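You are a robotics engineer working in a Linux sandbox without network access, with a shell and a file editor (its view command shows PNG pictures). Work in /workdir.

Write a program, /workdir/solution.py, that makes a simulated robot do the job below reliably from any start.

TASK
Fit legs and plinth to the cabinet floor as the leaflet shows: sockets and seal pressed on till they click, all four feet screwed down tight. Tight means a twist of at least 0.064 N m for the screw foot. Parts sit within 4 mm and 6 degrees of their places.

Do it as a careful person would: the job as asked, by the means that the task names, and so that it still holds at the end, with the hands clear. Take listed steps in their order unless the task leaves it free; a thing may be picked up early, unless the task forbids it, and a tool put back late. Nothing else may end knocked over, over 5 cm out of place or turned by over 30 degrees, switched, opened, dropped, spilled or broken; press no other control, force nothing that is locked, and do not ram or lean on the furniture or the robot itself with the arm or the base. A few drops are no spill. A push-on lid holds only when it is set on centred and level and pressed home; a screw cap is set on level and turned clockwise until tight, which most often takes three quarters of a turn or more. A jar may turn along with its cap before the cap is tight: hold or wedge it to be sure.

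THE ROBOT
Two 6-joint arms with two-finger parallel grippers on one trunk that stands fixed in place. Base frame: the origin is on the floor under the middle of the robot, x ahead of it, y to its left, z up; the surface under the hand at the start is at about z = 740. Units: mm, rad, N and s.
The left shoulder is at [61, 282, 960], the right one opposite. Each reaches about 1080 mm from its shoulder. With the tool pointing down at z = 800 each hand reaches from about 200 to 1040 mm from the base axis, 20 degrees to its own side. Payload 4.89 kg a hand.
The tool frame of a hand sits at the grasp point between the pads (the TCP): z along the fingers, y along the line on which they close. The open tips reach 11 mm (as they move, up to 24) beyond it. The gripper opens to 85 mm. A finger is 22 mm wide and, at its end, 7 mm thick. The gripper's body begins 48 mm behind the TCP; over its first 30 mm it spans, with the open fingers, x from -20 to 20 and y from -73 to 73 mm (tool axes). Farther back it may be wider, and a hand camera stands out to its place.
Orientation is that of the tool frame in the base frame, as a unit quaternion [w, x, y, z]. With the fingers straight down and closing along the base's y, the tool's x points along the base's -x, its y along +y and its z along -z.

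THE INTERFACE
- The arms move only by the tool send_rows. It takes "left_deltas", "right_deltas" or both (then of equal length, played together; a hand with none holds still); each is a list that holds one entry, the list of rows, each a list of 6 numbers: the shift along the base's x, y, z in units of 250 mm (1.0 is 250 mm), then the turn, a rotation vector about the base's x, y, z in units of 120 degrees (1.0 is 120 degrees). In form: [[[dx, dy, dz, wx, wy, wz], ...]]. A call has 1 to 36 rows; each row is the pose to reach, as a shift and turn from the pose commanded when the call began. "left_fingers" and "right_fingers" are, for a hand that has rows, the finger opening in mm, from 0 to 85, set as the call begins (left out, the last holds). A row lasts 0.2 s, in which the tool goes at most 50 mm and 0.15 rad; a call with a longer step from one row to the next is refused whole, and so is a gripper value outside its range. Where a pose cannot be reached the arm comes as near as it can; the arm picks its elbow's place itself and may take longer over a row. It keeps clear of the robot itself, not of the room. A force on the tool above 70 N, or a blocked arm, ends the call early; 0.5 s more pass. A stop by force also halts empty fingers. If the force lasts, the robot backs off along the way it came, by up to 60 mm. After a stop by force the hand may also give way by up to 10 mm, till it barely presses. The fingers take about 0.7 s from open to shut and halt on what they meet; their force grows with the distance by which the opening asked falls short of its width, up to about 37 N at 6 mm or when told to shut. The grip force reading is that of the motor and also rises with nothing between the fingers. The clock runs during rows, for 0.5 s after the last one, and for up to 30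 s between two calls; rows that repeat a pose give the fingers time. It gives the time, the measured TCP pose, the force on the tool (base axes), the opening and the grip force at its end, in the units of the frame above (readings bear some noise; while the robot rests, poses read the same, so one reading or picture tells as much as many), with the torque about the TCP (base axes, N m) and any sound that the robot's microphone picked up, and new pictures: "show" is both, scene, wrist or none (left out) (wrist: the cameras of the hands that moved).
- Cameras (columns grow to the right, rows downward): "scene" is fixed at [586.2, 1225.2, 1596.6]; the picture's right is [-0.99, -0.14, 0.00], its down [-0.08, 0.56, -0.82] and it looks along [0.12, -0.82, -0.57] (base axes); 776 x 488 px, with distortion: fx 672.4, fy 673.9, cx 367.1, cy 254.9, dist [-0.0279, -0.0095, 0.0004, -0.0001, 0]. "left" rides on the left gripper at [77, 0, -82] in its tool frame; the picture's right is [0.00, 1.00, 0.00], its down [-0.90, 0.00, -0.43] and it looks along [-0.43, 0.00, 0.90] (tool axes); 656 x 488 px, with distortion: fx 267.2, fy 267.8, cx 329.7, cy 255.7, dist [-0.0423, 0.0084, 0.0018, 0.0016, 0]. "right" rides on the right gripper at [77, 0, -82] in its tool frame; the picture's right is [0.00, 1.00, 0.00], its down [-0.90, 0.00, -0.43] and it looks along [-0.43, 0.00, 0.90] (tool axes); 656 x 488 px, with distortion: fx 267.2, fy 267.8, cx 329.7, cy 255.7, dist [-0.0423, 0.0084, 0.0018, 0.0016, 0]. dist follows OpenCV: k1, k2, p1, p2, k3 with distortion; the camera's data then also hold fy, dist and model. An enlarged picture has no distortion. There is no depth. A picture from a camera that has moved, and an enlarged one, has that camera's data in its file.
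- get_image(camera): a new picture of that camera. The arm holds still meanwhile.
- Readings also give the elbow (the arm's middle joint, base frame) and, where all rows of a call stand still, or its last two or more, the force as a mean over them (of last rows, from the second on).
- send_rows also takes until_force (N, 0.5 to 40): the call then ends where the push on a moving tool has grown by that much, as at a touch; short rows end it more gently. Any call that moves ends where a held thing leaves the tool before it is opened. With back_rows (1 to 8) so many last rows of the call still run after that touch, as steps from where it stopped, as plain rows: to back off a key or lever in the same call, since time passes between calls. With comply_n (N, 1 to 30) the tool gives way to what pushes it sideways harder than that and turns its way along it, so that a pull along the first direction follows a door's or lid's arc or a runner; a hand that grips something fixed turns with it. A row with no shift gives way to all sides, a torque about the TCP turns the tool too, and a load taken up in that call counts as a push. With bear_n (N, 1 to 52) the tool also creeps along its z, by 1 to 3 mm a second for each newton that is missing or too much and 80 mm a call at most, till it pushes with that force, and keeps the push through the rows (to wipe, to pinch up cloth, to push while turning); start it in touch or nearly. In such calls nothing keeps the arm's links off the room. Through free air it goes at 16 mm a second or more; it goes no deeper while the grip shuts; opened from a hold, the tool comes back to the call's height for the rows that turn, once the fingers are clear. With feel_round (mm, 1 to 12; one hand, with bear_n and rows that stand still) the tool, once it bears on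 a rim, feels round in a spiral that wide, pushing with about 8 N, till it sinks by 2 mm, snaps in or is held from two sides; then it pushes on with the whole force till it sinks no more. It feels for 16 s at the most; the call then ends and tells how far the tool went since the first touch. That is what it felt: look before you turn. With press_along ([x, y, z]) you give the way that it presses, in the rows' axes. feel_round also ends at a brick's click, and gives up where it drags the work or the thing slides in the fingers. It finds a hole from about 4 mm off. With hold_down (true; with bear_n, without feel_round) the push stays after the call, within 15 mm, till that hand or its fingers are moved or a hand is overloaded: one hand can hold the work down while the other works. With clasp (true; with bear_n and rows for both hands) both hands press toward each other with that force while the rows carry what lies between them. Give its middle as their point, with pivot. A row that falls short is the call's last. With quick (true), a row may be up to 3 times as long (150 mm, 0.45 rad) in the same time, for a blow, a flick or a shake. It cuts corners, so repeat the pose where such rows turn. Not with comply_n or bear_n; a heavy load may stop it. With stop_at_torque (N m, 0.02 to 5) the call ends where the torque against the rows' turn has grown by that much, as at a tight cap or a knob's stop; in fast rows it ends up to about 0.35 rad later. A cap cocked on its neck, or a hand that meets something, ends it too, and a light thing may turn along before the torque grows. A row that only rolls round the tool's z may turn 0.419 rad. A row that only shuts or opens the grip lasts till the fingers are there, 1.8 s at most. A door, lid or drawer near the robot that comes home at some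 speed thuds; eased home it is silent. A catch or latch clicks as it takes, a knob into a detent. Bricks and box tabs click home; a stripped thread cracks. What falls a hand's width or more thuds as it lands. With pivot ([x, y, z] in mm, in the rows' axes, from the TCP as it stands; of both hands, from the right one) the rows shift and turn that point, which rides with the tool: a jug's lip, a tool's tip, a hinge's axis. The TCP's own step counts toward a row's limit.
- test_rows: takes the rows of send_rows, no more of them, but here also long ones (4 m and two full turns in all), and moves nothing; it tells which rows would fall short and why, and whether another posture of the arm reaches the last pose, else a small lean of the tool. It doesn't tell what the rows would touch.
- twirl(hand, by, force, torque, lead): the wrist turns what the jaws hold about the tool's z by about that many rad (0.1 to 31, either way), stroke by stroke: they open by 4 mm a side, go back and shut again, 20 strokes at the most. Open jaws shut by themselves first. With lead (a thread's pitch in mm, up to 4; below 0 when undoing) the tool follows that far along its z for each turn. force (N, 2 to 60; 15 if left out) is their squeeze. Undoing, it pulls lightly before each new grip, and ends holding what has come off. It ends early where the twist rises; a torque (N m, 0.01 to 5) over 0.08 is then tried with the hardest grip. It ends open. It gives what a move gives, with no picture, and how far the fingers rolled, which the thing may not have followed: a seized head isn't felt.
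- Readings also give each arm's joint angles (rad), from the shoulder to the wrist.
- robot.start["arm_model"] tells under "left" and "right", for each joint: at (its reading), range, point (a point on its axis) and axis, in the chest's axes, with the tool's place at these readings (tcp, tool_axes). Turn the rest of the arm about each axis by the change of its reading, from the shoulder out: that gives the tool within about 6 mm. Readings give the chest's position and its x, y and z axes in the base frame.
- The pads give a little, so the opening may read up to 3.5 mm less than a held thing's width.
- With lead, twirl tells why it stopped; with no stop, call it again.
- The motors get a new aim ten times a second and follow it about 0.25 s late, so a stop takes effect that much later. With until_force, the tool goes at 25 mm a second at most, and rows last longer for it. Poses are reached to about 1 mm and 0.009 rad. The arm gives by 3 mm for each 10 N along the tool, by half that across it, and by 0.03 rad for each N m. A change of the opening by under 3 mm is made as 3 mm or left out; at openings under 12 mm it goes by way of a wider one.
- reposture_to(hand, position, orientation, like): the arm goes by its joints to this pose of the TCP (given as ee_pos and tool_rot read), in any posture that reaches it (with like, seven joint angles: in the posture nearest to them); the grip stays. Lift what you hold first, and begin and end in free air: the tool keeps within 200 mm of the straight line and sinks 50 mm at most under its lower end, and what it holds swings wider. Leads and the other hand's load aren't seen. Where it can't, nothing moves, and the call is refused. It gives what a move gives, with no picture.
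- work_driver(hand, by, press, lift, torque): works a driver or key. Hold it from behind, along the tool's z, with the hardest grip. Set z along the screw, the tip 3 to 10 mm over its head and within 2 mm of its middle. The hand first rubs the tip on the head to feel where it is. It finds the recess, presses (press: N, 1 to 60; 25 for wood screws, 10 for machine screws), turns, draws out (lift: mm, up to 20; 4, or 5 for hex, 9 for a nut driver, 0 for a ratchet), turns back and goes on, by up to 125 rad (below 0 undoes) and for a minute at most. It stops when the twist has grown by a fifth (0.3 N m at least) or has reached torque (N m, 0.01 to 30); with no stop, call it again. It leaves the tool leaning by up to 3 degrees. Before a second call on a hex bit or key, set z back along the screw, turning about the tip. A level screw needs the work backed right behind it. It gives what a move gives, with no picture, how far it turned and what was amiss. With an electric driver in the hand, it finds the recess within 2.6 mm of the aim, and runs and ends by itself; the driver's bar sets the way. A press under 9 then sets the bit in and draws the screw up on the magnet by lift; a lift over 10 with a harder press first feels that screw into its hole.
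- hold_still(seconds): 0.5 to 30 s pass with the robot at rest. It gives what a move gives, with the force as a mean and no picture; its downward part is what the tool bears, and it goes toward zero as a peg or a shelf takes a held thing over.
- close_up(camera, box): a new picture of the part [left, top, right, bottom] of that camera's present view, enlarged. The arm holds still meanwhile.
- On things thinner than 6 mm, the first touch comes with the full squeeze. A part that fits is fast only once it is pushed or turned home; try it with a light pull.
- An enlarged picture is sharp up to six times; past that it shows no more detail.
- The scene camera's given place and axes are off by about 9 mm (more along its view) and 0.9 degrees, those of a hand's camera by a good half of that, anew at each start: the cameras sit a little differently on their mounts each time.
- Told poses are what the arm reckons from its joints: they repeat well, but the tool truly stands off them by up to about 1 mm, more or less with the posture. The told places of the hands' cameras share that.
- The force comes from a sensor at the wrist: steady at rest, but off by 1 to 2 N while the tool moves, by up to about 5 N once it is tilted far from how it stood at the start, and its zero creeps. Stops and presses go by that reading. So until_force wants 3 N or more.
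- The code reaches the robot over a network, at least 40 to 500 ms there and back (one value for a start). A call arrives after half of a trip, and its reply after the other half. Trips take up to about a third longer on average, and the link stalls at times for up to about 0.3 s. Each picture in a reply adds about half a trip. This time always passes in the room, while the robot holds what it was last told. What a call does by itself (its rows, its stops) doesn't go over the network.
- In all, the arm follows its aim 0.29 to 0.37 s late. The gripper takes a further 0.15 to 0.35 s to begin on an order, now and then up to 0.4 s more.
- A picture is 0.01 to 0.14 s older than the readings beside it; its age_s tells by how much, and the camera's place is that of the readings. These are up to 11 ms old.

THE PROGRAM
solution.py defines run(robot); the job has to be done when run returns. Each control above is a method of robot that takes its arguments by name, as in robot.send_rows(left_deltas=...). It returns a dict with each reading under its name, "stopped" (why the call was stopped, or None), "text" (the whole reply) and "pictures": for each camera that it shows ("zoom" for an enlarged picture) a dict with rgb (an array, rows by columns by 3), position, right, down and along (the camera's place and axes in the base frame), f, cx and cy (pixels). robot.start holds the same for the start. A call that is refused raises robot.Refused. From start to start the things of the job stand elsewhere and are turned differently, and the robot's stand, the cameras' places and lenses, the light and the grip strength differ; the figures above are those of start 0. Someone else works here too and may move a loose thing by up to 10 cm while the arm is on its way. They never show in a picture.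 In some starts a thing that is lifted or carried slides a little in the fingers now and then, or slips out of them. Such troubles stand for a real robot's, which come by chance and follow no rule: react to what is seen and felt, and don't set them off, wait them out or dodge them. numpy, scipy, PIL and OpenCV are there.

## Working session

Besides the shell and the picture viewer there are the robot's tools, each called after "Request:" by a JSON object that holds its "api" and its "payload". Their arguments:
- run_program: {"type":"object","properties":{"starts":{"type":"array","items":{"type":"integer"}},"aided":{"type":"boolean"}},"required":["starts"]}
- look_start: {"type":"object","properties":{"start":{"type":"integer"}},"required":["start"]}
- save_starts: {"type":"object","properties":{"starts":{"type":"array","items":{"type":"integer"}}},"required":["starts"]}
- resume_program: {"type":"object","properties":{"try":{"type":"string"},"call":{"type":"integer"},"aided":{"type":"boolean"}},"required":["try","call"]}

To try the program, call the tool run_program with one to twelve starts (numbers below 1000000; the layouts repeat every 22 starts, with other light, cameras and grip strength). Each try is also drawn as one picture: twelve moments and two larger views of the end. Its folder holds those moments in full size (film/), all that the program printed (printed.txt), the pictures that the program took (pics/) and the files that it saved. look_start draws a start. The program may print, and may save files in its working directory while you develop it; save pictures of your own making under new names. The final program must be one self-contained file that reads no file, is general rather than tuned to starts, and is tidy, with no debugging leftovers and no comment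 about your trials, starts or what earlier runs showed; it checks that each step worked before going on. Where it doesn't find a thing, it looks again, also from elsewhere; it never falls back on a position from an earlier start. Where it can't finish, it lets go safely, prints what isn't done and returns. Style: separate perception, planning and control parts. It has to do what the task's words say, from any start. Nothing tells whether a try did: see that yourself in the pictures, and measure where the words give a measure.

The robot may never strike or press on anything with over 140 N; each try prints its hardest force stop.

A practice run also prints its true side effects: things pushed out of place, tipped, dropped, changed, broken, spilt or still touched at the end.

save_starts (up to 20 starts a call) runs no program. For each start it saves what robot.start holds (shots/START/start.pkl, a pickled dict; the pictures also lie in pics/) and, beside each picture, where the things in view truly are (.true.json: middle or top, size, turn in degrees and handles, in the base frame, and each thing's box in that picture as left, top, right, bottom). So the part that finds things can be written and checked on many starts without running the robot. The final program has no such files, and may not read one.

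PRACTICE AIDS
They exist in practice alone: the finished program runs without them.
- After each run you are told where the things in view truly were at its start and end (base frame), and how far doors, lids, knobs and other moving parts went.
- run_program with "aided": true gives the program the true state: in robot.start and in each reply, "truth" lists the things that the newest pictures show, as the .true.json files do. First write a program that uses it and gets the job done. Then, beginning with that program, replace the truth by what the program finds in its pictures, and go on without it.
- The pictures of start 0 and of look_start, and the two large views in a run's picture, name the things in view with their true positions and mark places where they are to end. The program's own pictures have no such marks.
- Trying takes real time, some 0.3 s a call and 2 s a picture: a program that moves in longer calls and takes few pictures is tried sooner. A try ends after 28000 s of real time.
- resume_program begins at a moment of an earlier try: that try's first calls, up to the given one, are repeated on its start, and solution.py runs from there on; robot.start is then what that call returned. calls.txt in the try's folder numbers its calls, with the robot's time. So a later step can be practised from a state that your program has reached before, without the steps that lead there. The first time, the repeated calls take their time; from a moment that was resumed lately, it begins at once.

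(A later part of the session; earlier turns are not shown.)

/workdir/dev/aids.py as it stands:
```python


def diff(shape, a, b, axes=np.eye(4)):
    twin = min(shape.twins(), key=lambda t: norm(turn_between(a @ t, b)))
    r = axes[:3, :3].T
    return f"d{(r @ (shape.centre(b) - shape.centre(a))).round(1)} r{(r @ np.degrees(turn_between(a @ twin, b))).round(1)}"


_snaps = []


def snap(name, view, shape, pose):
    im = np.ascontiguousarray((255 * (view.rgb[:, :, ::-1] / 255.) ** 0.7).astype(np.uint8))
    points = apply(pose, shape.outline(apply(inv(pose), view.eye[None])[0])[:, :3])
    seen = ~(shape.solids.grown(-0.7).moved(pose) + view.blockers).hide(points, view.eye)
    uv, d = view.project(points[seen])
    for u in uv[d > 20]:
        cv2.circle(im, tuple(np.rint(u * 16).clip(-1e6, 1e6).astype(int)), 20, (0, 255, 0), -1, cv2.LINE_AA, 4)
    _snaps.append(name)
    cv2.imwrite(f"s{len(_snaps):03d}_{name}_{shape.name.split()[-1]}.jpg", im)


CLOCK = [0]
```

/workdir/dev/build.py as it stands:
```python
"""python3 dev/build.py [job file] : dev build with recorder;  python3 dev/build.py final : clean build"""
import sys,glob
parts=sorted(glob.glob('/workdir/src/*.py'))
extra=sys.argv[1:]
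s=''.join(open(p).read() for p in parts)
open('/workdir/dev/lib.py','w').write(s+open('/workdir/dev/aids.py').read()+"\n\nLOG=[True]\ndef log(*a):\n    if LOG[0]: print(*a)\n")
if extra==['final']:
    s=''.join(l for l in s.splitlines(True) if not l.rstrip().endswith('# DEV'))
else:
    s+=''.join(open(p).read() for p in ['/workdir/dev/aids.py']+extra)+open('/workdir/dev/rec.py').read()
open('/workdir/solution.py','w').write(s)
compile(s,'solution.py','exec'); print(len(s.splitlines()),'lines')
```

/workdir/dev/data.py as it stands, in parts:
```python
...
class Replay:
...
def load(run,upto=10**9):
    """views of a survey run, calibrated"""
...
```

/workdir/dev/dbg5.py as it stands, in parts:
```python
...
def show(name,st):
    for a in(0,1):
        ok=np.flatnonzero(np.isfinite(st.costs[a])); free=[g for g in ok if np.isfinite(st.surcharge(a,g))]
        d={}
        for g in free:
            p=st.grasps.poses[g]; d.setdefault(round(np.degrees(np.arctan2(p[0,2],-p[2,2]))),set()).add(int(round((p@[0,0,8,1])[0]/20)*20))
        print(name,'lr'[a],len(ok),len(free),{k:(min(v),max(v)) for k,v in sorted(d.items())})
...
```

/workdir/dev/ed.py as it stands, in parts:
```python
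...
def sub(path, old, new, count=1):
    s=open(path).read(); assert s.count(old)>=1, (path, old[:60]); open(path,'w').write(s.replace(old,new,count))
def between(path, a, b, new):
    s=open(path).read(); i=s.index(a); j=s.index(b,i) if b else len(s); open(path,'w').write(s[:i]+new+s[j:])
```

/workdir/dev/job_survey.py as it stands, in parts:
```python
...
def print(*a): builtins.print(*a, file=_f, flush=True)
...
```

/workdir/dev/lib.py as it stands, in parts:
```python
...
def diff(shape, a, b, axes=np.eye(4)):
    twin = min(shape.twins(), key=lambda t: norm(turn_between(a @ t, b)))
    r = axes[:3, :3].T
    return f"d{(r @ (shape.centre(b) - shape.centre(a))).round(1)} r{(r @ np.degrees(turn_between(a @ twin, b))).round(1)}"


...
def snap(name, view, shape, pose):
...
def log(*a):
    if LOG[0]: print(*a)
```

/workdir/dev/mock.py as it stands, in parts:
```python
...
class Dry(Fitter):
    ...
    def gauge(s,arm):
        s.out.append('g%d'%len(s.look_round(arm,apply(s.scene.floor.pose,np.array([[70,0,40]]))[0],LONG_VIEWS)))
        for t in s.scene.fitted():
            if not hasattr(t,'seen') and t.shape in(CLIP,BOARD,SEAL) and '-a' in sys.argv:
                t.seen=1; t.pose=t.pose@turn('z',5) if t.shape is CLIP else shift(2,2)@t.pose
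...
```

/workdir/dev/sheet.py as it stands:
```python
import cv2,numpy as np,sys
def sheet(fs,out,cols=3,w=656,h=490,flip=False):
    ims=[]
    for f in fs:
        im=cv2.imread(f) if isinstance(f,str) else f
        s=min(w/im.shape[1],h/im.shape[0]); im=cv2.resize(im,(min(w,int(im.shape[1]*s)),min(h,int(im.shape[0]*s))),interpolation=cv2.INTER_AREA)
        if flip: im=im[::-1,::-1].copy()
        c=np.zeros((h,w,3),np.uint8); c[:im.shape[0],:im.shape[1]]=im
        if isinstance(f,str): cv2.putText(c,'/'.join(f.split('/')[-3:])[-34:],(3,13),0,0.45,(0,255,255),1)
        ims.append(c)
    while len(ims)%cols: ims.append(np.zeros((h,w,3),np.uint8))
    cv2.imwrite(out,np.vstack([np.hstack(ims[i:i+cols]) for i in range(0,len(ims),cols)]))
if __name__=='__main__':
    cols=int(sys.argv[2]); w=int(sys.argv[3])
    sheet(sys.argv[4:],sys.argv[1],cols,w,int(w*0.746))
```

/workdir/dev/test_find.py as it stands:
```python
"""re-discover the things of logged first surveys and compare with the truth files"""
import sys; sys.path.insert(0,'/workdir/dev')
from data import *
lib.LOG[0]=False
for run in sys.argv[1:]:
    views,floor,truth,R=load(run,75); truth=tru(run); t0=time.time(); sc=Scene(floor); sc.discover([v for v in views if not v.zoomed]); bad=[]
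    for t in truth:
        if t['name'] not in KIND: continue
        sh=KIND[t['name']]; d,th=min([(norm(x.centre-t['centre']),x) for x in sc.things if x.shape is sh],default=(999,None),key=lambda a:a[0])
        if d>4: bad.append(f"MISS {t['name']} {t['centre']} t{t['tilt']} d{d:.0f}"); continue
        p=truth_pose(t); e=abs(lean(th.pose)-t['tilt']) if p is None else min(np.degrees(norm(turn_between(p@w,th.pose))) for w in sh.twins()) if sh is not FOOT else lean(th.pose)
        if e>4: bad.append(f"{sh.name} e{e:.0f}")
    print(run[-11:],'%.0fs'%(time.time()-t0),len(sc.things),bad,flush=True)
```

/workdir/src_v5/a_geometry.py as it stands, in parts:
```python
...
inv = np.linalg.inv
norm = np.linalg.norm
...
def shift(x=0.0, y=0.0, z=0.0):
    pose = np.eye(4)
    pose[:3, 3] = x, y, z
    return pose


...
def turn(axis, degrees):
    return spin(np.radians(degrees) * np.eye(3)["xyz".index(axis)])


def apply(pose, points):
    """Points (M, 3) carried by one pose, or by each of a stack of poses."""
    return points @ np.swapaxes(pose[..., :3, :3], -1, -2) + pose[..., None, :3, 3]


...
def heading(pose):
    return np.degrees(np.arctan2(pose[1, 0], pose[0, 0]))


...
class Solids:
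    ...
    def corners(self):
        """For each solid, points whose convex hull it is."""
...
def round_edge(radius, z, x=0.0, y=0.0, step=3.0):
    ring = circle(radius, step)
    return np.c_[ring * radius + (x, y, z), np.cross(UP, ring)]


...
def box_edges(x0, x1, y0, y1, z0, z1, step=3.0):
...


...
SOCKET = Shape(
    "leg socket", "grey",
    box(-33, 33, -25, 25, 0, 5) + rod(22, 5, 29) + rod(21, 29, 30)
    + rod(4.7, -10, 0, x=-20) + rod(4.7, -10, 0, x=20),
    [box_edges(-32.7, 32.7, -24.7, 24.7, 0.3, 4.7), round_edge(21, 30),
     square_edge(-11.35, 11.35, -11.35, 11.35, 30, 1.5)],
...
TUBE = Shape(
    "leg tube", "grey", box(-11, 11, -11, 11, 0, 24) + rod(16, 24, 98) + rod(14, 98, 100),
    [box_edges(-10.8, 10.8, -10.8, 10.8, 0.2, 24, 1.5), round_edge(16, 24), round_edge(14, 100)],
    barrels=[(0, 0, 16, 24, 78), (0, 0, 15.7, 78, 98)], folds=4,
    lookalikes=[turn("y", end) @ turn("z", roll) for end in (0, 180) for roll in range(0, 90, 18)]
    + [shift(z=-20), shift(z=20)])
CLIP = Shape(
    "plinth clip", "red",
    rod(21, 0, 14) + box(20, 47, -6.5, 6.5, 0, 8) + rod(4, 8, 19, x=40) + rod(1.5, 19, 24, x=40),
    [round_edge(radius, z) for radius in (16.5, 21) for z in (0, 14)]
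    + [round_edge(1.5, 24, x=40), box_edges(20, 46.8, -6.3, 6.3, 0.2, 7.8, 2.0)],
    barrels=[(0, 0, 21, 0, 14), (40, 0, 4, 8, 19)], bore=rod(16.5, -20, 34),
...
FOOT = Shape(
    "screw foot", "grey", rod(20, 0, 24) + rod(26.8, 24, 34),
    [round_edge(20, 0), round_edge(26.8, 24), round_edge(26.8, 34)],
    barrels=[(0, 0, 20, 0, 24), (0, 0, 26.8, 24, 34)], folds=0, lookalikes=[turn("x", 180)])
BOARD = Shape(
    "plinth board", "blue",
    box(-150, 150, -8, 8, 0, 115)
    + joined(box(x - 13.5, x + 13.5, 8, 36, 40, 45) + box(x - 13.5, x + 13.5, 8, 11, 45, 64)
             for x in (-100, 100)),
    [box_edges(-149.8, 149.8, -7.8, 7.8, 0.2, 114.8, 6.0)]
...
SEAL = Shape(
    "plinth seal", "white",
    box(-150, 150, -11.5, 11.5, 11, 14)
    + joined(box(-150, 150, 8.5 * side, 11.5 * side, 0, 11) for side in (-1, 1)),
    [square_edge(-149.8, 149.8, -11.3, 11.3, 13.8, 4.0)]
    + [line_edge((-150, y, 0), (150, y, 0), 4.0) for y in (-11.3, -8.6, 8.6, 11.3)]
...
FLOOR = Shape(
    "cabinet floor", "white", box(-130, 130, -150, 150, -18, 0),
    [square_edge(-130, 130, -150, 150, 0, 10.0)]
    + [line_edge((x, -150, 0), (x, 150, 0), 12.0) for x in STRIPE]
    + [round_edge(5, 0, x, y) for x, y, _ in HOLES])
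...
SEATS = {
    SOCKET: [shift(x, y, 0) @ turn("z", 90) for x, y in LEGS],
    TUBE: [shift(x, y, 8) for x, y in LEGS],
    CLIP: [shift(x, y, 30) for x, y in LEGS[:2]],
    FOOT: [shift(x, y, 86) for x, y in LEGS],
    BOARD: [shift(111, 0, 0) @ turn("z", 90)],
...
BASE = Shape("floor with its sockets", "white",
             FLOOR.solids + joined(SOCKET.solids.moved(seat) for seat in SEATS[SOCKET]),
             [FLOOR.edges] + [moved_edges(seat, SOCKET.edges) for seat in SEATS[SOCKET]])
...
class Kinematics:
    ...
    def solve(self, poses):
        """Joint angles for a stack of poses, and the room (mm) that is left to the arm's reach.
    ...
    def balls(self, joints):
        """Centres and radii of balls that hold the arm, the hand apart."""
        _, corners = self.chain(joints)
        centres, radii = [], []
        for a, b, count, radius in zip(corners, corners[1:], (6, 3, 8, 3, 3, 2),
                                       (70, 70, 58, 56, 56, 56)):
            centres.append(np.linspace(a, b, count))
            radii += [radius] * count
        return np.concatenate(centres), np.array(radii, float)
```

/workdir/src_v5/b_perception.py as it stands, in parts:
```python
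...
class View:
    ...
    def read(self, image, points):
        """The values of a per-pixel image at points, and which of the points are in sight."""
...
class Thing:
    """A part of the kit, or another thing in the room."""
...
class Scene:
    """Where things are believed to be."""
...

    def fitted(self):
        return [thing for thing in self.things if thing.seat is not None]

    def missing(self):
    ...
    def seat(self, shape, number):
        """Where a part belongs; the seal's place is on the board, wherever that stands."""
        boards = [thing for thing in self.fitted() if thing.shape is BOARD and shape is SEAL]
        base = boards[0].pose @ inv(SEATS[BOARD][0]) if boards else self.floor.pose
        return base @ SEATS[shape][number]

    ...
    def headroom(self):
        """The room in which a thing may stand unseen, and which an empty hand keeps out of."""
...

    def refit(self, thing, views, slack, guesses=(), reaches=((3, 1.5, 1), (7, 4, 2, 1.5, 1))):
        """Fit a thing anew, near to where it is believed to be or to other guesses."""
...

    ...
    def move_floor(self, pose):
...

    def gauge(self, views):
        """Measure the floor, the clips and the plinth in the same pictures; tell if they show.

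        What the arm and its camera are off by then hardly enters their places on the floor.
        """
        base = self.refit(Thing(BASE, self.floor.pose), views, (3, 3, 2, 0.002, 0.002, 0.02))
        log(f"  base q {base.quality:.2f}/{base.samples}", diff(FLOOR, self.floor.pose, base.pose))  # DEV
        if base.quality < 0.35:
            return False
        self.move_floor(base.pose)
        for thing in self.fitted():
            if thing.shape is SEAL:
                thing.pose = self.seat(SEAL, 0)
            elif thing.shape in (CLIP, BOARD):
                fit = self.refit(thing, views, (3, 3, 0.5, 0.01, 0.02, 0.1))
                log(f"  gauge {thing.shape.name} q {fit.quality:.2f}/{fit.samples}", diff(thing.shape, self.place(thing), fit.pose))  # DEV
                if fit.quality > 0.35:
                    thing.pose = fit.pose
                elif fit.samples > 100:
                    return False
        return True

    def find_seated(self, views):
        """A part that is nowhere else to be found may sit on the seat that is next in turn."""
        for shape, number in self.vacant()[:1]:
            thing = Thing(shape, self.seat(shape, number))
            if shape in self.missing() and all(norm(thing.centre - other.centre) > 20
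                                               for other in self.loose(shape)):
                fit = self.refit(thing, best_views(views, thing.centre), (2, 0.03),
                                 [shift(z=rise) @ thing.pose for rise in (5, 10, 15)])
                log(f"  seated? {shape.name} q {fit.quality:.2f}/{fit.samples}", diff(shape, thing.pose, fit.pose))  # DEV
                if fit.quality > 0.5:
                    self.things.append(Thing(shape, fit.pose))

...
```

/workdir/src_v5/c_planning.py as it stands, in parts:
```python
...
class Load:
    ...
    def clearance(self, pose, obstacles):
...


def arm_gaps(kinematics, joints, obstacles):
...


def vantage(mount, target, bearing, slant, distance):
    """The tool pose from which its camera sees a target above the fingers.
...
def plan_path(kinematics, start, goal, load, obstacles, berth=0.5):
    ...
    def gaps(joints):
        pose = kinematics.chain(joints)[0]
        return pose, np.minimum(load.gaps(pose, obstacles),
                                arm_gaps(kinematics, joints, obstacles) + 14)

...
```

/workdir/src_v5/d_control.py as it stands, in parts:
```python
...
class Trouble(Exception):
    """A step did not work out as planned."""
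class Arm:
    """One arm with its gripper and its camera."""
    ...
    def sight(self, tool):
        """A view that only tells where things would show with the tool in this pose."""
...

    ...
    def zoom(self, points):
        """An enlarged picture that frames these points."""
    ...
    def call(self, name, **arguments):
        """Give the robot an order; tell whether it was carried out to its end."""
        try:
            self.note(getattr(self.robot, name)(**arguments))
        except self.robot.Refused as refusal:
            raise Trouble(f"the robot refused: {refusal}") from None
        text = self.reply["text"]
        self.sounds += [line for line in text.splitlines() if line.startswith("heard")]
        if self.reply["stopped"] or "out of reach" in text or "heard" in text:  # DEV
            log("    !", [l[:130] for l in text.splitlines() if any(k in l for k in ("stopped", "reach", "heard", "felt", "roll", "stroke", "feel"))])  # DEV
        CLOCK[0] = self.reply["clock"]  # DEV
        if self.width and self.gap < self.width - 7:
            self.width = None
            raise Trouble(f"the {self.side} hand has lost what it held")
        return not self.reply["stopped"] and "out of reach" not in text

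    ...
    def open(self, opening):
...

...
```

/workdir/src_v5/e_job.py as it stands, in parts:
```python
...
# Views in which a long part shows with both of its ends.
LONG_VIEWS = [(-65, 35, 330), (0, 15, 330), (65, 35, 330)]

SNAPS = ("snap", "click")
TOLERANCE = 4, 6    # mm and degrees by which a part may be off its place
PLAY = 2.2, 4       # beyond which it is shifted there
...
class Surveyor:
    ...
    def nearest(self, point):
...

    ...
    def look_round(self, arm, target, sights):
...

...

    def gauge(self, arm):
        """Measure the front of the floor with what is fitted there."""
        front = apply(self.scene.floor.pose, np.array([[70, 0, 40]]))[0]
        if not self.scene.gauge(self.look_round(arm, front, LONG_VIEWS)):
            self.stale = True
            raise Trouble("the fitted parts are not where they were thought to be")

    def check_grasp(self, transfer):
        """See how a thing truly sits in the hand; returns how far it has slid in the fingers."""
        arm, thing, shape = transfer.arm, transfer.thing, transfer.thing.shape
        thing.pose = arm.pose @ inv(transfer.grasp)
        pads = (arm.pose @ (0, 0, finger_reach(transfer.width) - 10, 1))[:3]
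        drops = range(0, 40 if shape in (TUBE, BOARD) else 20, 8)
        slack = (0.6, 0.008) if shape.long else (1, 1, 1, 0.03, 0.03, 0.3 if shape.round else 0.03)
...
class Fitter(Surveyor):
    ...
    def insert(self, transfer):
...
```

```bash
cd /workdir && cat > /tmp/r1.py <<'E'
import sys; sys.path.insert(0,'/workdir/dev')
from data import *
R=Replay('runs/019_start55'); arms=[Arm(R,s) for s in('left','right')]
for ox,oy in((0,0),(0,100),(0,200),(50,0),(50,150),(50,200),(80,100),(80,30)):
    fl=shift(795+ox,-30+oy,770); T=apply(fl,np.array([[85,0,45.]]))[0]; sc=Scene(fl)
    a=min(arms,key=lambda a:norm(T-a.kinematics.base))
    s=f'{ox},{oy} {a.side:5}'
    for b,sl,d in((120,0,240),(150,0,240),(-150,0,240),(-120,0,240),(-135,0,240),(-135,0,225),(-135,0,260)):
        tool=vantage(a.mount,T,-a.kinematics.sign*b,sl,d)
        s+=f'  {b},{d}:{a.kinematics.solve(tool)[1]:5.0f}/{a.load.clearance(tool,sc.headroom()):.0f}'
    print(s)
E
python3 /tmp/r1.py; cat dev/ed.py; cat dev/mock.py
```

```text
0,0 right  120,240:  -13/54  150,240:   49/54  -150,240:  105/54  -120,240:   82/54  -135,240:   98/54  -135,225:  102/39  -135,260:   92/74
0,100 left   120,240:   11/49  150,240:   71/49  -150,240:  123/49  -120,240:   96/49  -135,240:  114/49  -135,225:  118/34  -135,260:  107/69
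0,200 left   120,240:   57/49  150,240:  115/49  -150,240:  153/49  -120,240:  120/49  -135,240:  140/49  -135,225:  145/34  -135,260:  134/69
50,0 right  120,240:  -54/54  150,240:    7/54  -150,240:   61/54  -120,240:   37/54  -135,240:   53/54  -135,225:   57/39  -135,260:   47/74
50,150 left   120,240:   -8/49  150,240:   51/49  -150,240:   93/49  -120,240:   62/49  -135,240:   82/49  -135,225:   86/34  -135,260:   76/69
50,200 left   120,240:   13/49  150,240:   70/49  -150,240:  106/49  -120,240:   72/49  -135,240:   93/49  -135,225:   97/34  -135,260:   87/69
80,100 left   120,240:  -57/49  150,240:    3/49  -150,240:   50/49  -120,240:   22/49  -135,240:   40/49  -135,225:   44/34  -135,260:   34/69
80,30 left   120,240:  -92/49  150,240:  -31/49  -150,240:   24/49  -120,240:    0/49  -135,240:   16/49  -135,225:   20/34  -135,260:   11/69
G='/workdir/src/a_geometry.py'; P='/workdir/src/b_perception.py'; C='/workdir/src/c_planning.py'; D='/workdir/src/d_control.py'; J='/workdir/src/e_job.py'
def sub(path, old, new, count=1):
    s=open(path).read(); assert s.count(old)>=1, (path, old[:60]); open(path,'w').write(s.replace(old,new,count))
def between(path, a, b, new):
    s=open(path).read(); i=s.index(a); j=s.index(b,i) if b else len(s); open(path,'w').write(s[:i]+new+s[j:])
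"""kinematic dry run of the job on cached scenes: no pictures, no physics"""
from test_plan import *
import traceback
class Mock:
    Refused=Refused
    def __init__(s,run):
        s.start=Replay(run).start; s.r={k:v for k,v in s.start.items() if k!='pictures'}; s.r['clock']=0.; s.kin={k:Kinematics(s.start,k) for k in('left','right')}; s.turned=0; s.F=None
        s.pose={k:Arm(s,k).pose for k in s.kin}
    def reply(s,text='',stopped=None,**k): return dict(s.r,text=text,stopped=stopped,**k)
    def send_rows(s,**kw):
        side='left' if 'left_deltas' in kw else 'right'; rows=np.array(kw[side+'_deltas'][0]); p0=s.pose[side]; last=p0; text=''
        assert len(rows)<=36
        for r in rows:
            p=spin(r[3:]*np.radians(120))@p0; p[:3,3]=p0[:3,3]+r[:3]*250
            if norm(p[:3,3]-last[:3,3])>50 or norm(turn_between(last,p))>0.15: raise Refused('step')
            j,room=s.kin[side].solve(p)
            if room<-1.5: text='out of reach %.0f'%room
            last=p
        s.pose[side]=p; s.r[side+'_ee_pos']=p[:3,3].tolist(); s.r[side+'_tool_rot']=np.roll(Rotation.from_matrix(p[:3,:3]).as_quat(),1).tolist()
        s.r[side+'_joint angles']=np.insert(j,2,0).tolist(); s.r['clock']+=0.2*len(rows)*(1+('until_force' in kw))+0.8
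        f=kw.get(side+'_fingers')
        if f is not None: s.r[side+'_finger_gap']=max(f,s.width) if f==0 else f
        if kw.get('bear_n',0)>30: text+='heard: snap'
        return s.reply(text)
    def twirl(s,**kw):
        s.turned+=1; return s.reply(stopped='twist' if s.turned%4==0 else None,**{'fingers rolled':0.1 if s.turned%4==0 else 6.3})
Arm.look=lambda s:1
class Dry(Fitter):
    def survey(s): pass
    def search(s,p): pass
    def lose(s,t): pass
    def watch(s,arm): pass
    def inspect(s,*a): pass
    def check_grasp(s,tr): return 0
    def examine(s,arm,thing): s.out.append('x%d'%len(s.look_round(arm,thing.centre,LONG_VIEWS)))
    def gauge(s,arm):
        s.out.append('g%d'%len(s.look_round(arm,apply(s.scene.floor.pose,np.array([[70,0,40]]))[0],LONG_VIEWS)))
        for t in s.scene.fitted():
            if not hasattr(t,'seen') and t.shape in(CLIP,BOARD,SEAL) and '-a' in sys.argv:
                t.seen=1; t.pose=t.pose@turn('z',5) if t.shape is CLIP else shift(2,2)@t.pose
    def adjust(s,tr):
        s.robot.width=tr.width; s.out.append(f"adj-{tr.thing.shape.name[-4:]}{tr.arm.side[0]}{180-lean(tr.grasp):.0f}:{tr.cost:.0f}"); super().adjust(tr)
    def measure_host(s,arm,host,marks):
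        v=arm.sight(arm.pose); tr=s.carried
        hid=(finger_solids(round(arm.gap))+PALM).moved(arm.pose)+(tr.thing.shape.solids.moved(arm.pose@inv(tr.grasp)) if tr else Solids())+s.scene.obstacles(tr and tr.thing).grown(-1)
        seen=(v.frames(*v.project(marks),4)&~hid.hide(marks,v.eye)).mean(); s.out.append('v%.0f'%(seen*100)) if seen<0.95 else 0
        return marks
    def pick(s,tr):
        s.robot.width=tr.width; shape=tr.thing.shape
        s.out.append(f"{shape.name[-4]}{tr.arm.side[0]}{180-lean(tr.grasp):.0f}"+(f"x{tr.grasp[0,3]:.0f}" if shape.radius>100 else '')+f":{tr.cost:.0f}"+('' if tr.end.seat is not None else f'>{lean(tr.end.pose):.0f}'))
        super().pick(tr)
    def let_go(s,tr,rests=()):
        super().let_go(tr,rests)
        if tr.end.seat is None:
            t=tr.thing; t.pose=tr.end.pose
            if 30<lean(t.pose)<70:
                low=t.skin[:,2].min()-10; t.pose=nudge(t.pose,np.r_[0,0,0,Rotation.align_vectors(UP,t.pose[:3,2])[0].as_rotvec()],t.centre); t.pose=shift(z=low-t.skin[:,2].min())@t.pose
    def come_from_above(s,*a):
        arm,tool=super().come_from_above(*a); s.out.append(f'^{arm.side[0]}{180-lean(tool):.0f}'); return arm,tool
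    def work(s):
        for shape,seat in s.scene.vacant():
            if '-p' in sys.argv and not shape.long: t=s.scene.loose(shape)[0]; t.pose=s.scene.seat(shape,seat); t.seat=seat
            else: s.fill(shape,seat)
        s.true_up(s.nearest(s.scene.floor.centre)); s.out.append(str([t.shape.name for t in s.scene.astray(*PLAY)]))
    def fill(s,shape,seat):
        for _ in range(5):
            try:
                s.advance(shape,seat)
                if (shape,seat) not in s.scene.vacant(): return
            except Trouble as e:
                s.out.append(f'<<{shape.name} {seat}: {e}>>'); 
                if VERB: traceback.print_exc()
                break
        s.carried=None
        for a in s.arms: a.open(85)
        if s.scene.loose(shape): t=s.scene.loose(shape)[0]; t.pose=s.scene.seat(shape,seat); t.seat=seat
VERB='-v' in sys.argv
if __name__=='__main__':
  for run in [a for a in sys.argv[1:] if a[0]!='-']:
    M=Mock(run); F=Dry(M); F.scene=scene_of(run); F.out=[]; t0=time.time(); lib.LOG[0]=VERB
    F.work()
    seal=F.scene.things[[t.shape for t in F.scene.things].index(SEAL)]; M.width=0
    try: F.press_home(seal,0)
    except Trouble as e: F.out.append(f'<<{e}>>')
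    F.withdraw()
    print(run[-7:],F.scene.floor.pose[:2,3].round(),'cpu %.0fs sim %.0fs'%(time.time()-t0,M.r['clock']),F.scene.missing(),' '.join(F.out),flush=True)
```

```bash
cd /workdir && python3 - <<'E'
import sys; sys.path.insert(0,'dev')
from ed import *
between(G,'        centres, radii = [], []\n        for a, b, count, radius in zip(corners',None,
'''        centres, radii = [corners[3:4]], [80]
        for a, b, count, radius in zip(corners, corners[1:], (6, 3, 8, 3, 3, 2),
                                       (70, 70, 66, 66, 62, 56)):
            centres.append(np.linspace(a, b, count))
            radii += [radius] * count
        return np.concatenate(centres), np.array(radii, float)
''')
sub(G,'''    + [round_edge(1.5, 24, x=40), box_edges(20, 46.8, -6.3, 6.3, 0.2, 7.8, 2.0)],''',
'''    + [round_edge(4, 19, x=40, step=1.5), round_edge(1.5, 24, x=40),
       box_edges(20, 46.8, -6.3, 6.3, 0.2, 7.8, 2.0)],''')
sub(C,'arm_gaps(kinematics, joints, obstacles) + 14)','arm_gaps(kinematics, joints, obstacles) + 10)')
sub(D,'''        return not self.reply["stopped"] and "out of reach" not in text''',
'''        return not (self.reply["stopped"] or "out of reach" in text or "leant" in text)''')
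sub(D,'''"out of reach" in text or "heard" in text:  # DEV''','''"out of reach" in text or "heard" in text or "leant" in text:  # DEV''')
sub(D,'''("stopped", "reach", "heard",''','''("stopped", "leant", "reach", "heard",''')
between(P,'    def gauge(self, views):','    def find_seated','''    def gauge(self, views):
        """Measure the floor and the plinth in the same pictures; tell whether they show.

        What the arm and its camera are off by then hardly enters the plinth's place on the floor.
        """
        base = self.refit(Thing(BASE, self.floor.pose), views, (3, 3, 2, 0.002, 0.002, 0.02))
        log(f"  base q {base.quality:.2f}/{base.samples}", diff(FLOOR, self.floor.pose, base.pose))  # DEV
        if base.quality < 0.35:
            return False
        self.move_floor(base.pose)
        for board in self.fitted(BOARD):
            fit = self.refit(board, views, (3, 3, 0.5, 0.01, 0.02, 0.1))
            log(f"  gauge board q {fit.quality:.2f}/{fit.samples}", diff(BOARD, self.place(board), fit.pose))  # DEV
            if fit.quality < 0.35:
                return False
            board.pose = fit.pose
        for seal in self.fitted(SEAL):
            seal.pose = self.seat(SEAL, 0)
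        return True

    def gauge_clip(self, clip, view):
        """Measure how far a fitted clip is turned on its tube; tell whether it shows."""
        place = self.place(clip)
        fit = self.refit(clip, [view], (2, 2, 0.3, 0.004, 0.004, 0.05),
                         [place @ turn("z", yaw) for yaw in range(-12, 13, 3)], [(3, 1.5, 1, 1)])
        log(f"  gauge clip {clip.seat} q {fit.quality:.2f}/{fit.samples}", diff(CLIP, place, fit.pose))  # DEV
        snap("pin", view, CLIP, fit.pose)  # DEV
        if fit.quality > 0.35:
            clip.pose = place @ turn("z", heading(inv(place) @ fit.pose))
        return fit.quality > 0.35 or fit.samples < 50

''')
sub(P,'''    def fitted(self):
        return [thing for thing in self.things if thing.seat is not None]
''','''    def fitted(self, shape=None):
        return [thing for thing in self.things
                if thing.seat is not None and shape in (None, thing.shape)]
''')
sub(P,'''        boards = [thing for thing in self.fitted() if thing.shape is BOARD and shape is SEAL]
''','''        boards = self.fitted(BOARD) if shape is SEAL else []
''')
sub(J,'''LONG_VIEWS = [(-65, 35, 330), (0, 15, 330), (65, 35, 330)]
''','''LONG_VIEWS = [(-65, 35, 330), (0, 15, 330), (65, 35, 330)]
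# The view from straight above in which the clips' pins show between the feet and the plinth.
PIN_VIEW = (-150, 0, 230)
''')
between(J,'    def gauge(self, arm):','    def check_grasp','''    def gauge(self, arm):
        """Measure the front of the floor in the frame of an arm, and how the clips are turned."""
        front = apply(self.scene.floor.pose, np.array([[85, 0, 45]]))[0]
        seen = self.scene.gauge(self.look_round(arm, front, LONG_VIEWS))
        arm = self.nearest(front)
        if seen and self.look_round(arm, front, [PIN_VIEW]):
            seen = all(self.scene.gauge_clip(clip, arm.zoom(clip.skin))
                       for clip in self.scene.fitted(CLIP))
        if not seen:
            self.stale = True
            raise Trouble("the fitted parts are not where they were thought to be")

''')
s=open('dev/mock.py').read()
s=s.replace("np.array([[70,0,40]]))[0],LONG_VIEWS)))\n","np.array([[85,0,45]]))[0],LONG_VIEWS)))\n        front=apply(s.scene.floor.pose,np.array([[85,0,45]]))[0]; a=s.nearest(front); s.look_round(a,front,[PIN_VIEW]); s.out.append('p%.0f'%norm((a.sight(a.pose).eye-front)[:2]))\n")
open('dev/mock.py','w').write(s)
E
cat > dev/job_drop.py <<'E'


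class _Dropper:
    """Dev only: lets go of some carried parts on the way, unknown to the program."""

    def __init__(self, robot):
        self._robot, self.start, self.Refused = robot, robot.start, robot.Refused
        self.rng = np.random.default_rng(int(abs(sum(robot.start["left_ee_pos"]) + sum(robot.start["right_ee_pos"])) * 10))
        kinds = [SOCKET, TUBE, CLIP, FOOT, BOARD, SEAL]
        self.todo = {kinds[k]: self.rng.integers(len(SEATS[kinds[k]])) for k in self.rng.choice(6, DROPS, False, np.array(WEIGHTS) / sum(WEIGHTS))}
        self.fitter, self.transfer, self.left = None, None, None
        log("DROPS", {s.name: int(n) for s, n in self.todo.items()})

    def __getattr__(self, name):
        return getattr(self._robot, name)

    def send_rows(self, **kw):
        transfer = self.fitter.carried
        side = "left" if "left_deltas" in kw else "right"
        if transfer and transfer.arm.side == side and transfer.arm.width and kw.get("until_force") in (10, 14):
            shape = transfer.thing.shape
            if shape in self.todo and len(self.fitter.scene.fitted(shape)) >= self.todo[shape]:
                if transfer is not self.transfer:
                    way = norm(transfer.end.pose[:3, 3] - transfer.thing.pose[:3, 3])
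                    self.transfer, self.left = transfer, self.rng.uniform(30, 45 + way)
                rows = np.array(kw[side + "_deltas"][0])
                done = np.cumsum(norm(np.diff(np.r_[[[0, 0, 0]], rows[:, :3]], axis=0), axis=1)) * 250
                if done[-1] > self.left:
                    count = max(1, int(np.searchsorted(done, self.left)))
                    reply = self._robot.send_rows(**dict(kw, **{side + "_deltas": [rows[:count].tolist()]}))
                    del self.todo[shape]
                    log("DROP", shape.name, reply[side + "_ee_pos"], reply["clock"])
                    print("[dev] dropped", shape.name)
                    for gap in (min(85, transfer.width + 14), 0):
                        reply = self._robot.send_rows(**{side + "_deltas": [[[0.0] * 6] * 3], side + "_fingers": float(gap)})
                    return dict(reply, stopped="the held thing left the tool")
                self.left -= done[-1]
        return self._robot.send_rows(**kw)


DROPS, WEIGHTS = 2, (1, 1, 1, 1, 1, 1)
_Fitter = Fitter


def Fitter(robot):
    dropper = _Dropper(robot)
    dropper.fitter = _Fitter(dropper)
    return dropper.fitter
E
python3 dev/build.py && export OMP_NUM_THREADS=1 && cd dev && cd .. && ls runs | grep 013 | tr '\n' ' ' && (python3 dev/mock.py -a $(ls -d runs/013_start* | head -11) > /tmp/m1.txt 2>&1 &) ; timeout 570 python3 dev/mock.py -a $(ls -d runs/013_start* | tail -n +12) > /tmp/m2.txt 2>&1; sleep 5; cat /tmp/m1.txt /tmp/m2.txt
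```

```text
2516 lines
013_start22 013_start23 013_start24 013_start25 013_start26 013_start27 013_start28 013_start29 013_start30 013_start31 013_start35 013_start36 start22 [795. -31.] cpu 29s sim 1225s [] cr0:0 cl0:0 cr0:0 cl0:0 tl20:1 tl10:0 tl60:6 tl75:8 cr10:4 cr10:8 fr0:0 ^r0 fr10:0 ^l0 fr0:0 ^r0 fr0:0 ^l0 g3 p0 adj-clipl50:6 g3 p0 adj-clipr40:8 g3 p0 x3 or20x-22:2 g3 p0 adj-oardr30:1 g3 p0 x3 sr30x4:3 v79 g3 p0 adj-sealr30:3 g3 p0 [] ^r9
start23 [795.  69.] cpu 31s sim 1299s [] cl0:0 cl0:0 cl0:0 cl0:0 tr10:0 tl0:0 tl0:0 tl75:9 cl10:4 cr30:11>0 cl0:3 fr0:0 ^r0 fl0:0 ^l0 fr0:0 ^r0 fr10:0 ^l0 g3 p0 adj-clipl50:6 g3 p0 adj-clipr40:8 g3 p0 x3 or20x-42:8 g3 p0 adj-oardl20:1 g3 p0 x3 sl30x44:5 v82 g3 p0 adj-seall20:2 g3 p0 [] ^l6
start36 [795.  69.] cpu 59s sim 1354s [] cr0:0 cl0:0 cl0:0 cl30:4 tl10:0 tl0:0 tl0:0 tl50:5 cl10:4 cr0:10>0 cl0:3 fr0:0 ^r0 fl0:0 ^l0 fl0:0 ^r0 fr90:8>74 fl10:2 ^l0 g3 p0 adj-clipl50:6 g3 p0 adj-clipr40:8 g3 p0 x3 or20x-42:8 g3 p0 adj-oardl20:1 g3 p0 x3 sl30x44:5 v84 g3 p0 adj-seall20:2 g3 p0 [] ^l6
```

```bash
cd /workdir && export OMP_NUM_THREADS=1; sleep 330; cat /tmp/m1.txt; python3 dev/test_find.py runs/013_start2[2-5] 2>&1 | tail -8
```

```text
start22 [795. -31.] cpu 29s sim 1225s [] cr0:0 cl0:0 cr0:0 cl0:0 tl20:1 tl10:0 tl60:6 tl75:8 cr10:4 cr10:8 fr0:0 ^r0 fr10:0 ^l0 fr0:0 ^r0 fr0:0 ^l0 g3 p0 adj-clipl50:6 g3 p0 adj-clipr40:8 g3 p0 x3 or20x-22:2 g3 p0 adj-oardr30:1 g3 p0 x3 sr30x4:3 v79 g3 p0 adj-sealr30:3 g3 p0 [] ^r9
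start23 [795.  69.] cpu 31s sim 1299s [] cl0:0 cl0:0 cl0:0 cl0:0 tr10:0 tl0:0 tl0:0 tl75:9 cl10:4 cr30:11>0 cl0:3 fr0:0 ^r0 fl0:0 ^l0 fr0:0 ^r0 fr10:0 ^l0 g3 p0 adj-clipl50:6 g3 p0 adj-clipr40:8 g3 p0 x3 or20x-42:8 g3 p0 adj-oardl20:1 g3 p0 x3 sl30x44:5 v82 g3 p0 adj-seall20:2 g3 p0 [] ^l6
start24 [795. 169.] cpu 32s sim 1398s [] cl0:0 cl0:0 cl0:0 cl0:0 tl0:0 tl0:0 tl75:9 v64 tl105:14>90 tl60:6 cl0:3 cr60:14>0 cr40:5 fl0:0 ^l0 fl0:0 ^l0 fr0:0 ^l0 fl20:1 ^l0 x3 or0x-0:5>0 g3 p0 adj-clipl40:8 g3 p0 adj-clipl50:6 g3 p0 x3 ol0x-0:0 g3 p0 adj-oardl10:1 g3 p0 x3 sl10x17:2 v57 g3 p0 adj-seall10:2 g3 p0 [] ^l0
start25 [795.  70.] cpu 49s sim 1431s [] cl0:0 cl0:0 cl0:0 cl20:2 tl10:0 tl0:0 tl10:0 tl105:12>90 tl30:4 cl10:4 cr30:10>0 cl0:3 fr0:0 ^r0 fl0:0 ^l0 fr0:0 ^r0 fr105:9>74 fr30:3 ^l0 g3 p0 adj-clipr40:8 g3 p0 adj-clipl50:6 g3 p0 x3 or20x-42:8 g3 p0 adj-oardl20:1 g3 p0 x3 sl30x24:5 v79 g3 p0 adj-seall20:2 g3 p0 [] ^l6
start26 [795. -29.] cpu 31s sim 1279s [] cr0:0 cl0:0 cl0:0 cl0:0 tl20:1 tl0:0 tl0:0 tl105:14>90 tl60:6 cr0:4 cl0:4 fr0:0 ^r0 fr10:0 ^l0 fr0:0 ^r0 fr0:0 ^l0 g3 p0 adj-clipr40:8 g3 p0 adj-clipl50:6 g3 p0 x3 or20x-22:2 g3 p0 adj-oardr30:1 g3 p0 x3 sr30x4:3 v79 g3 p0 adj-sealr30:3 g3 p0 [] ^r9
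start27 [795. -29.] cpu 43s sim 1342s [] cr0:0 cl0:0 cl0:0 cl10:1 tl20:3 tl40:4 tl105:13>90 tl50:5 tl105:15>90 tl50:5 cr0:4 cl0:4 fr0:0 ^r0 fl10:0 ^l0 fr0:0 ^r0 fr0:0 ^l0 g3 p0 adj-clipl50:6 g3 p0 adj-clipr40:8 g3 p0 x3 or20x-22:2 g3 p0 adj-oardr30:1 g3 p0 x3 sr30x4:3 v79 g3 p0 adj-sealr30:3 g3 p0 [] ^r9
start28 [845. 170.] cpu 38s sim 1416s [] cl0:0 cl0:0 cl0:0 cl10:1 tl10:0 tl0:0 tl0:0 tl0:0 cl10:4 cr20:11>0 cl0:4 fl10:0 ^l1 fl0:0 ^l0 fl0:0 ^l0 fl10:0 ^l0 x3 or0x-0:9>0 g3 p0 adj-clipl50:6 g3 p0 adj-clipl40:8 g3 p0 x3 ol40x4:3 x3 sr0x0:14>0 g3 p0 adj-oardl40:2 g3 p0 x3 sl40x9:6 v70 g3 p0 adj-seall50:3 g3 p0 [] ^l9
start29 [795.  70.] cpu 26s sim 1388s [] cl0:0 cl0:0 cl0:0 cl0:0 tl10:0 tl0:0 tl60:6 tl120:13>90 tl50:5 cl10:4 cr60:14>0 cr30:4 fr0:0 ^r0 fl0:0 ^l0 fr0:0 ^r0 fr10:0 ^l0 g3 p0 adj-clipr40:8 g3 p0 adj-clipl50:6 g3 p0 x3 or20x-42:8 g3 p0 adj-oardl20:1 g3 p0 x3 sl30x24:5 v79 g3 p0 adj-seall20:2 g3 p0 [] ^l6
start30 [794.  70.] cpu 48s sim 1453s [] cl0:0 cl0:0 cl0:0 cl0:0 tl10:0 tl30:4 tl105:13>90 tl60:6 tl120:14>90 tl60:6 cl10:4 cr60:14>0 cr30:4 fr0:0 ^r0 fl0:0 ^l0 fr0:0 ^r0 fr0:0 ^l0 g3 p0 adj-clipr40:8 g3 p0 adj-clipl50:6 g3 p0 x3 or20x-22:7 g3 p0 adj-oardl20:1 g3 p0 x3 sl30x24:5 v79 g3 p0 adj-seall20:2 g3 p0 [] ^l6
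start31 [846. -30.] cpu 17s sim 1244s [] cr20:2 cl0:0 cl0:0 cl0:0 tl30:1 tl20:1 tl20:3 tl75:8 cr20:4 cl10:4 fr10:0 ^r0 fr20:1 ^l1 fr0:0 ^r0 fr0:0 ^l0 g3 p0 adj-clipr40:8 g3 p0 adj-clipl50:6 g3 p0 x3 or40x-24:7 g3 p0 adj-oardr40:8 g3 p0 x3 sr50x73:13 v84 g3 p0 adj-sealr60:6 g3 p0 [] ^r20
start35 [795. -30.] cpu 19s sim 1227s [] cr10:1 cl0:0 cl0:0 cl10:1 tr0:0 tl0:0 tl0:0 tl60:6 cr0:3 cl20:5 fr0:0 ^r0 fr10:0 ^l0 fr0:0 ^r0 fr0:0 ^l0 g3 p0 adj-clipr40:8 g3 p0 adj-clipl50:6 g3 p0 x3 or20x-22:2 g3 p0 adj-oardr30:1 g3 p0 x3 sr30x4:3 v79 g3 p0 adj-sealr30:3 g3 p0 [] ^r9
013_start22 36s 16 []
013_start23 34s 16 ['leg tube e8']
013_start24 32s 16 []
013_start25 31s 16 []
```

```bash
cd /workdir && python3 dev/build.py dev/job_drop.py && cp -r src src_v6
```

```text
2564 lines
```

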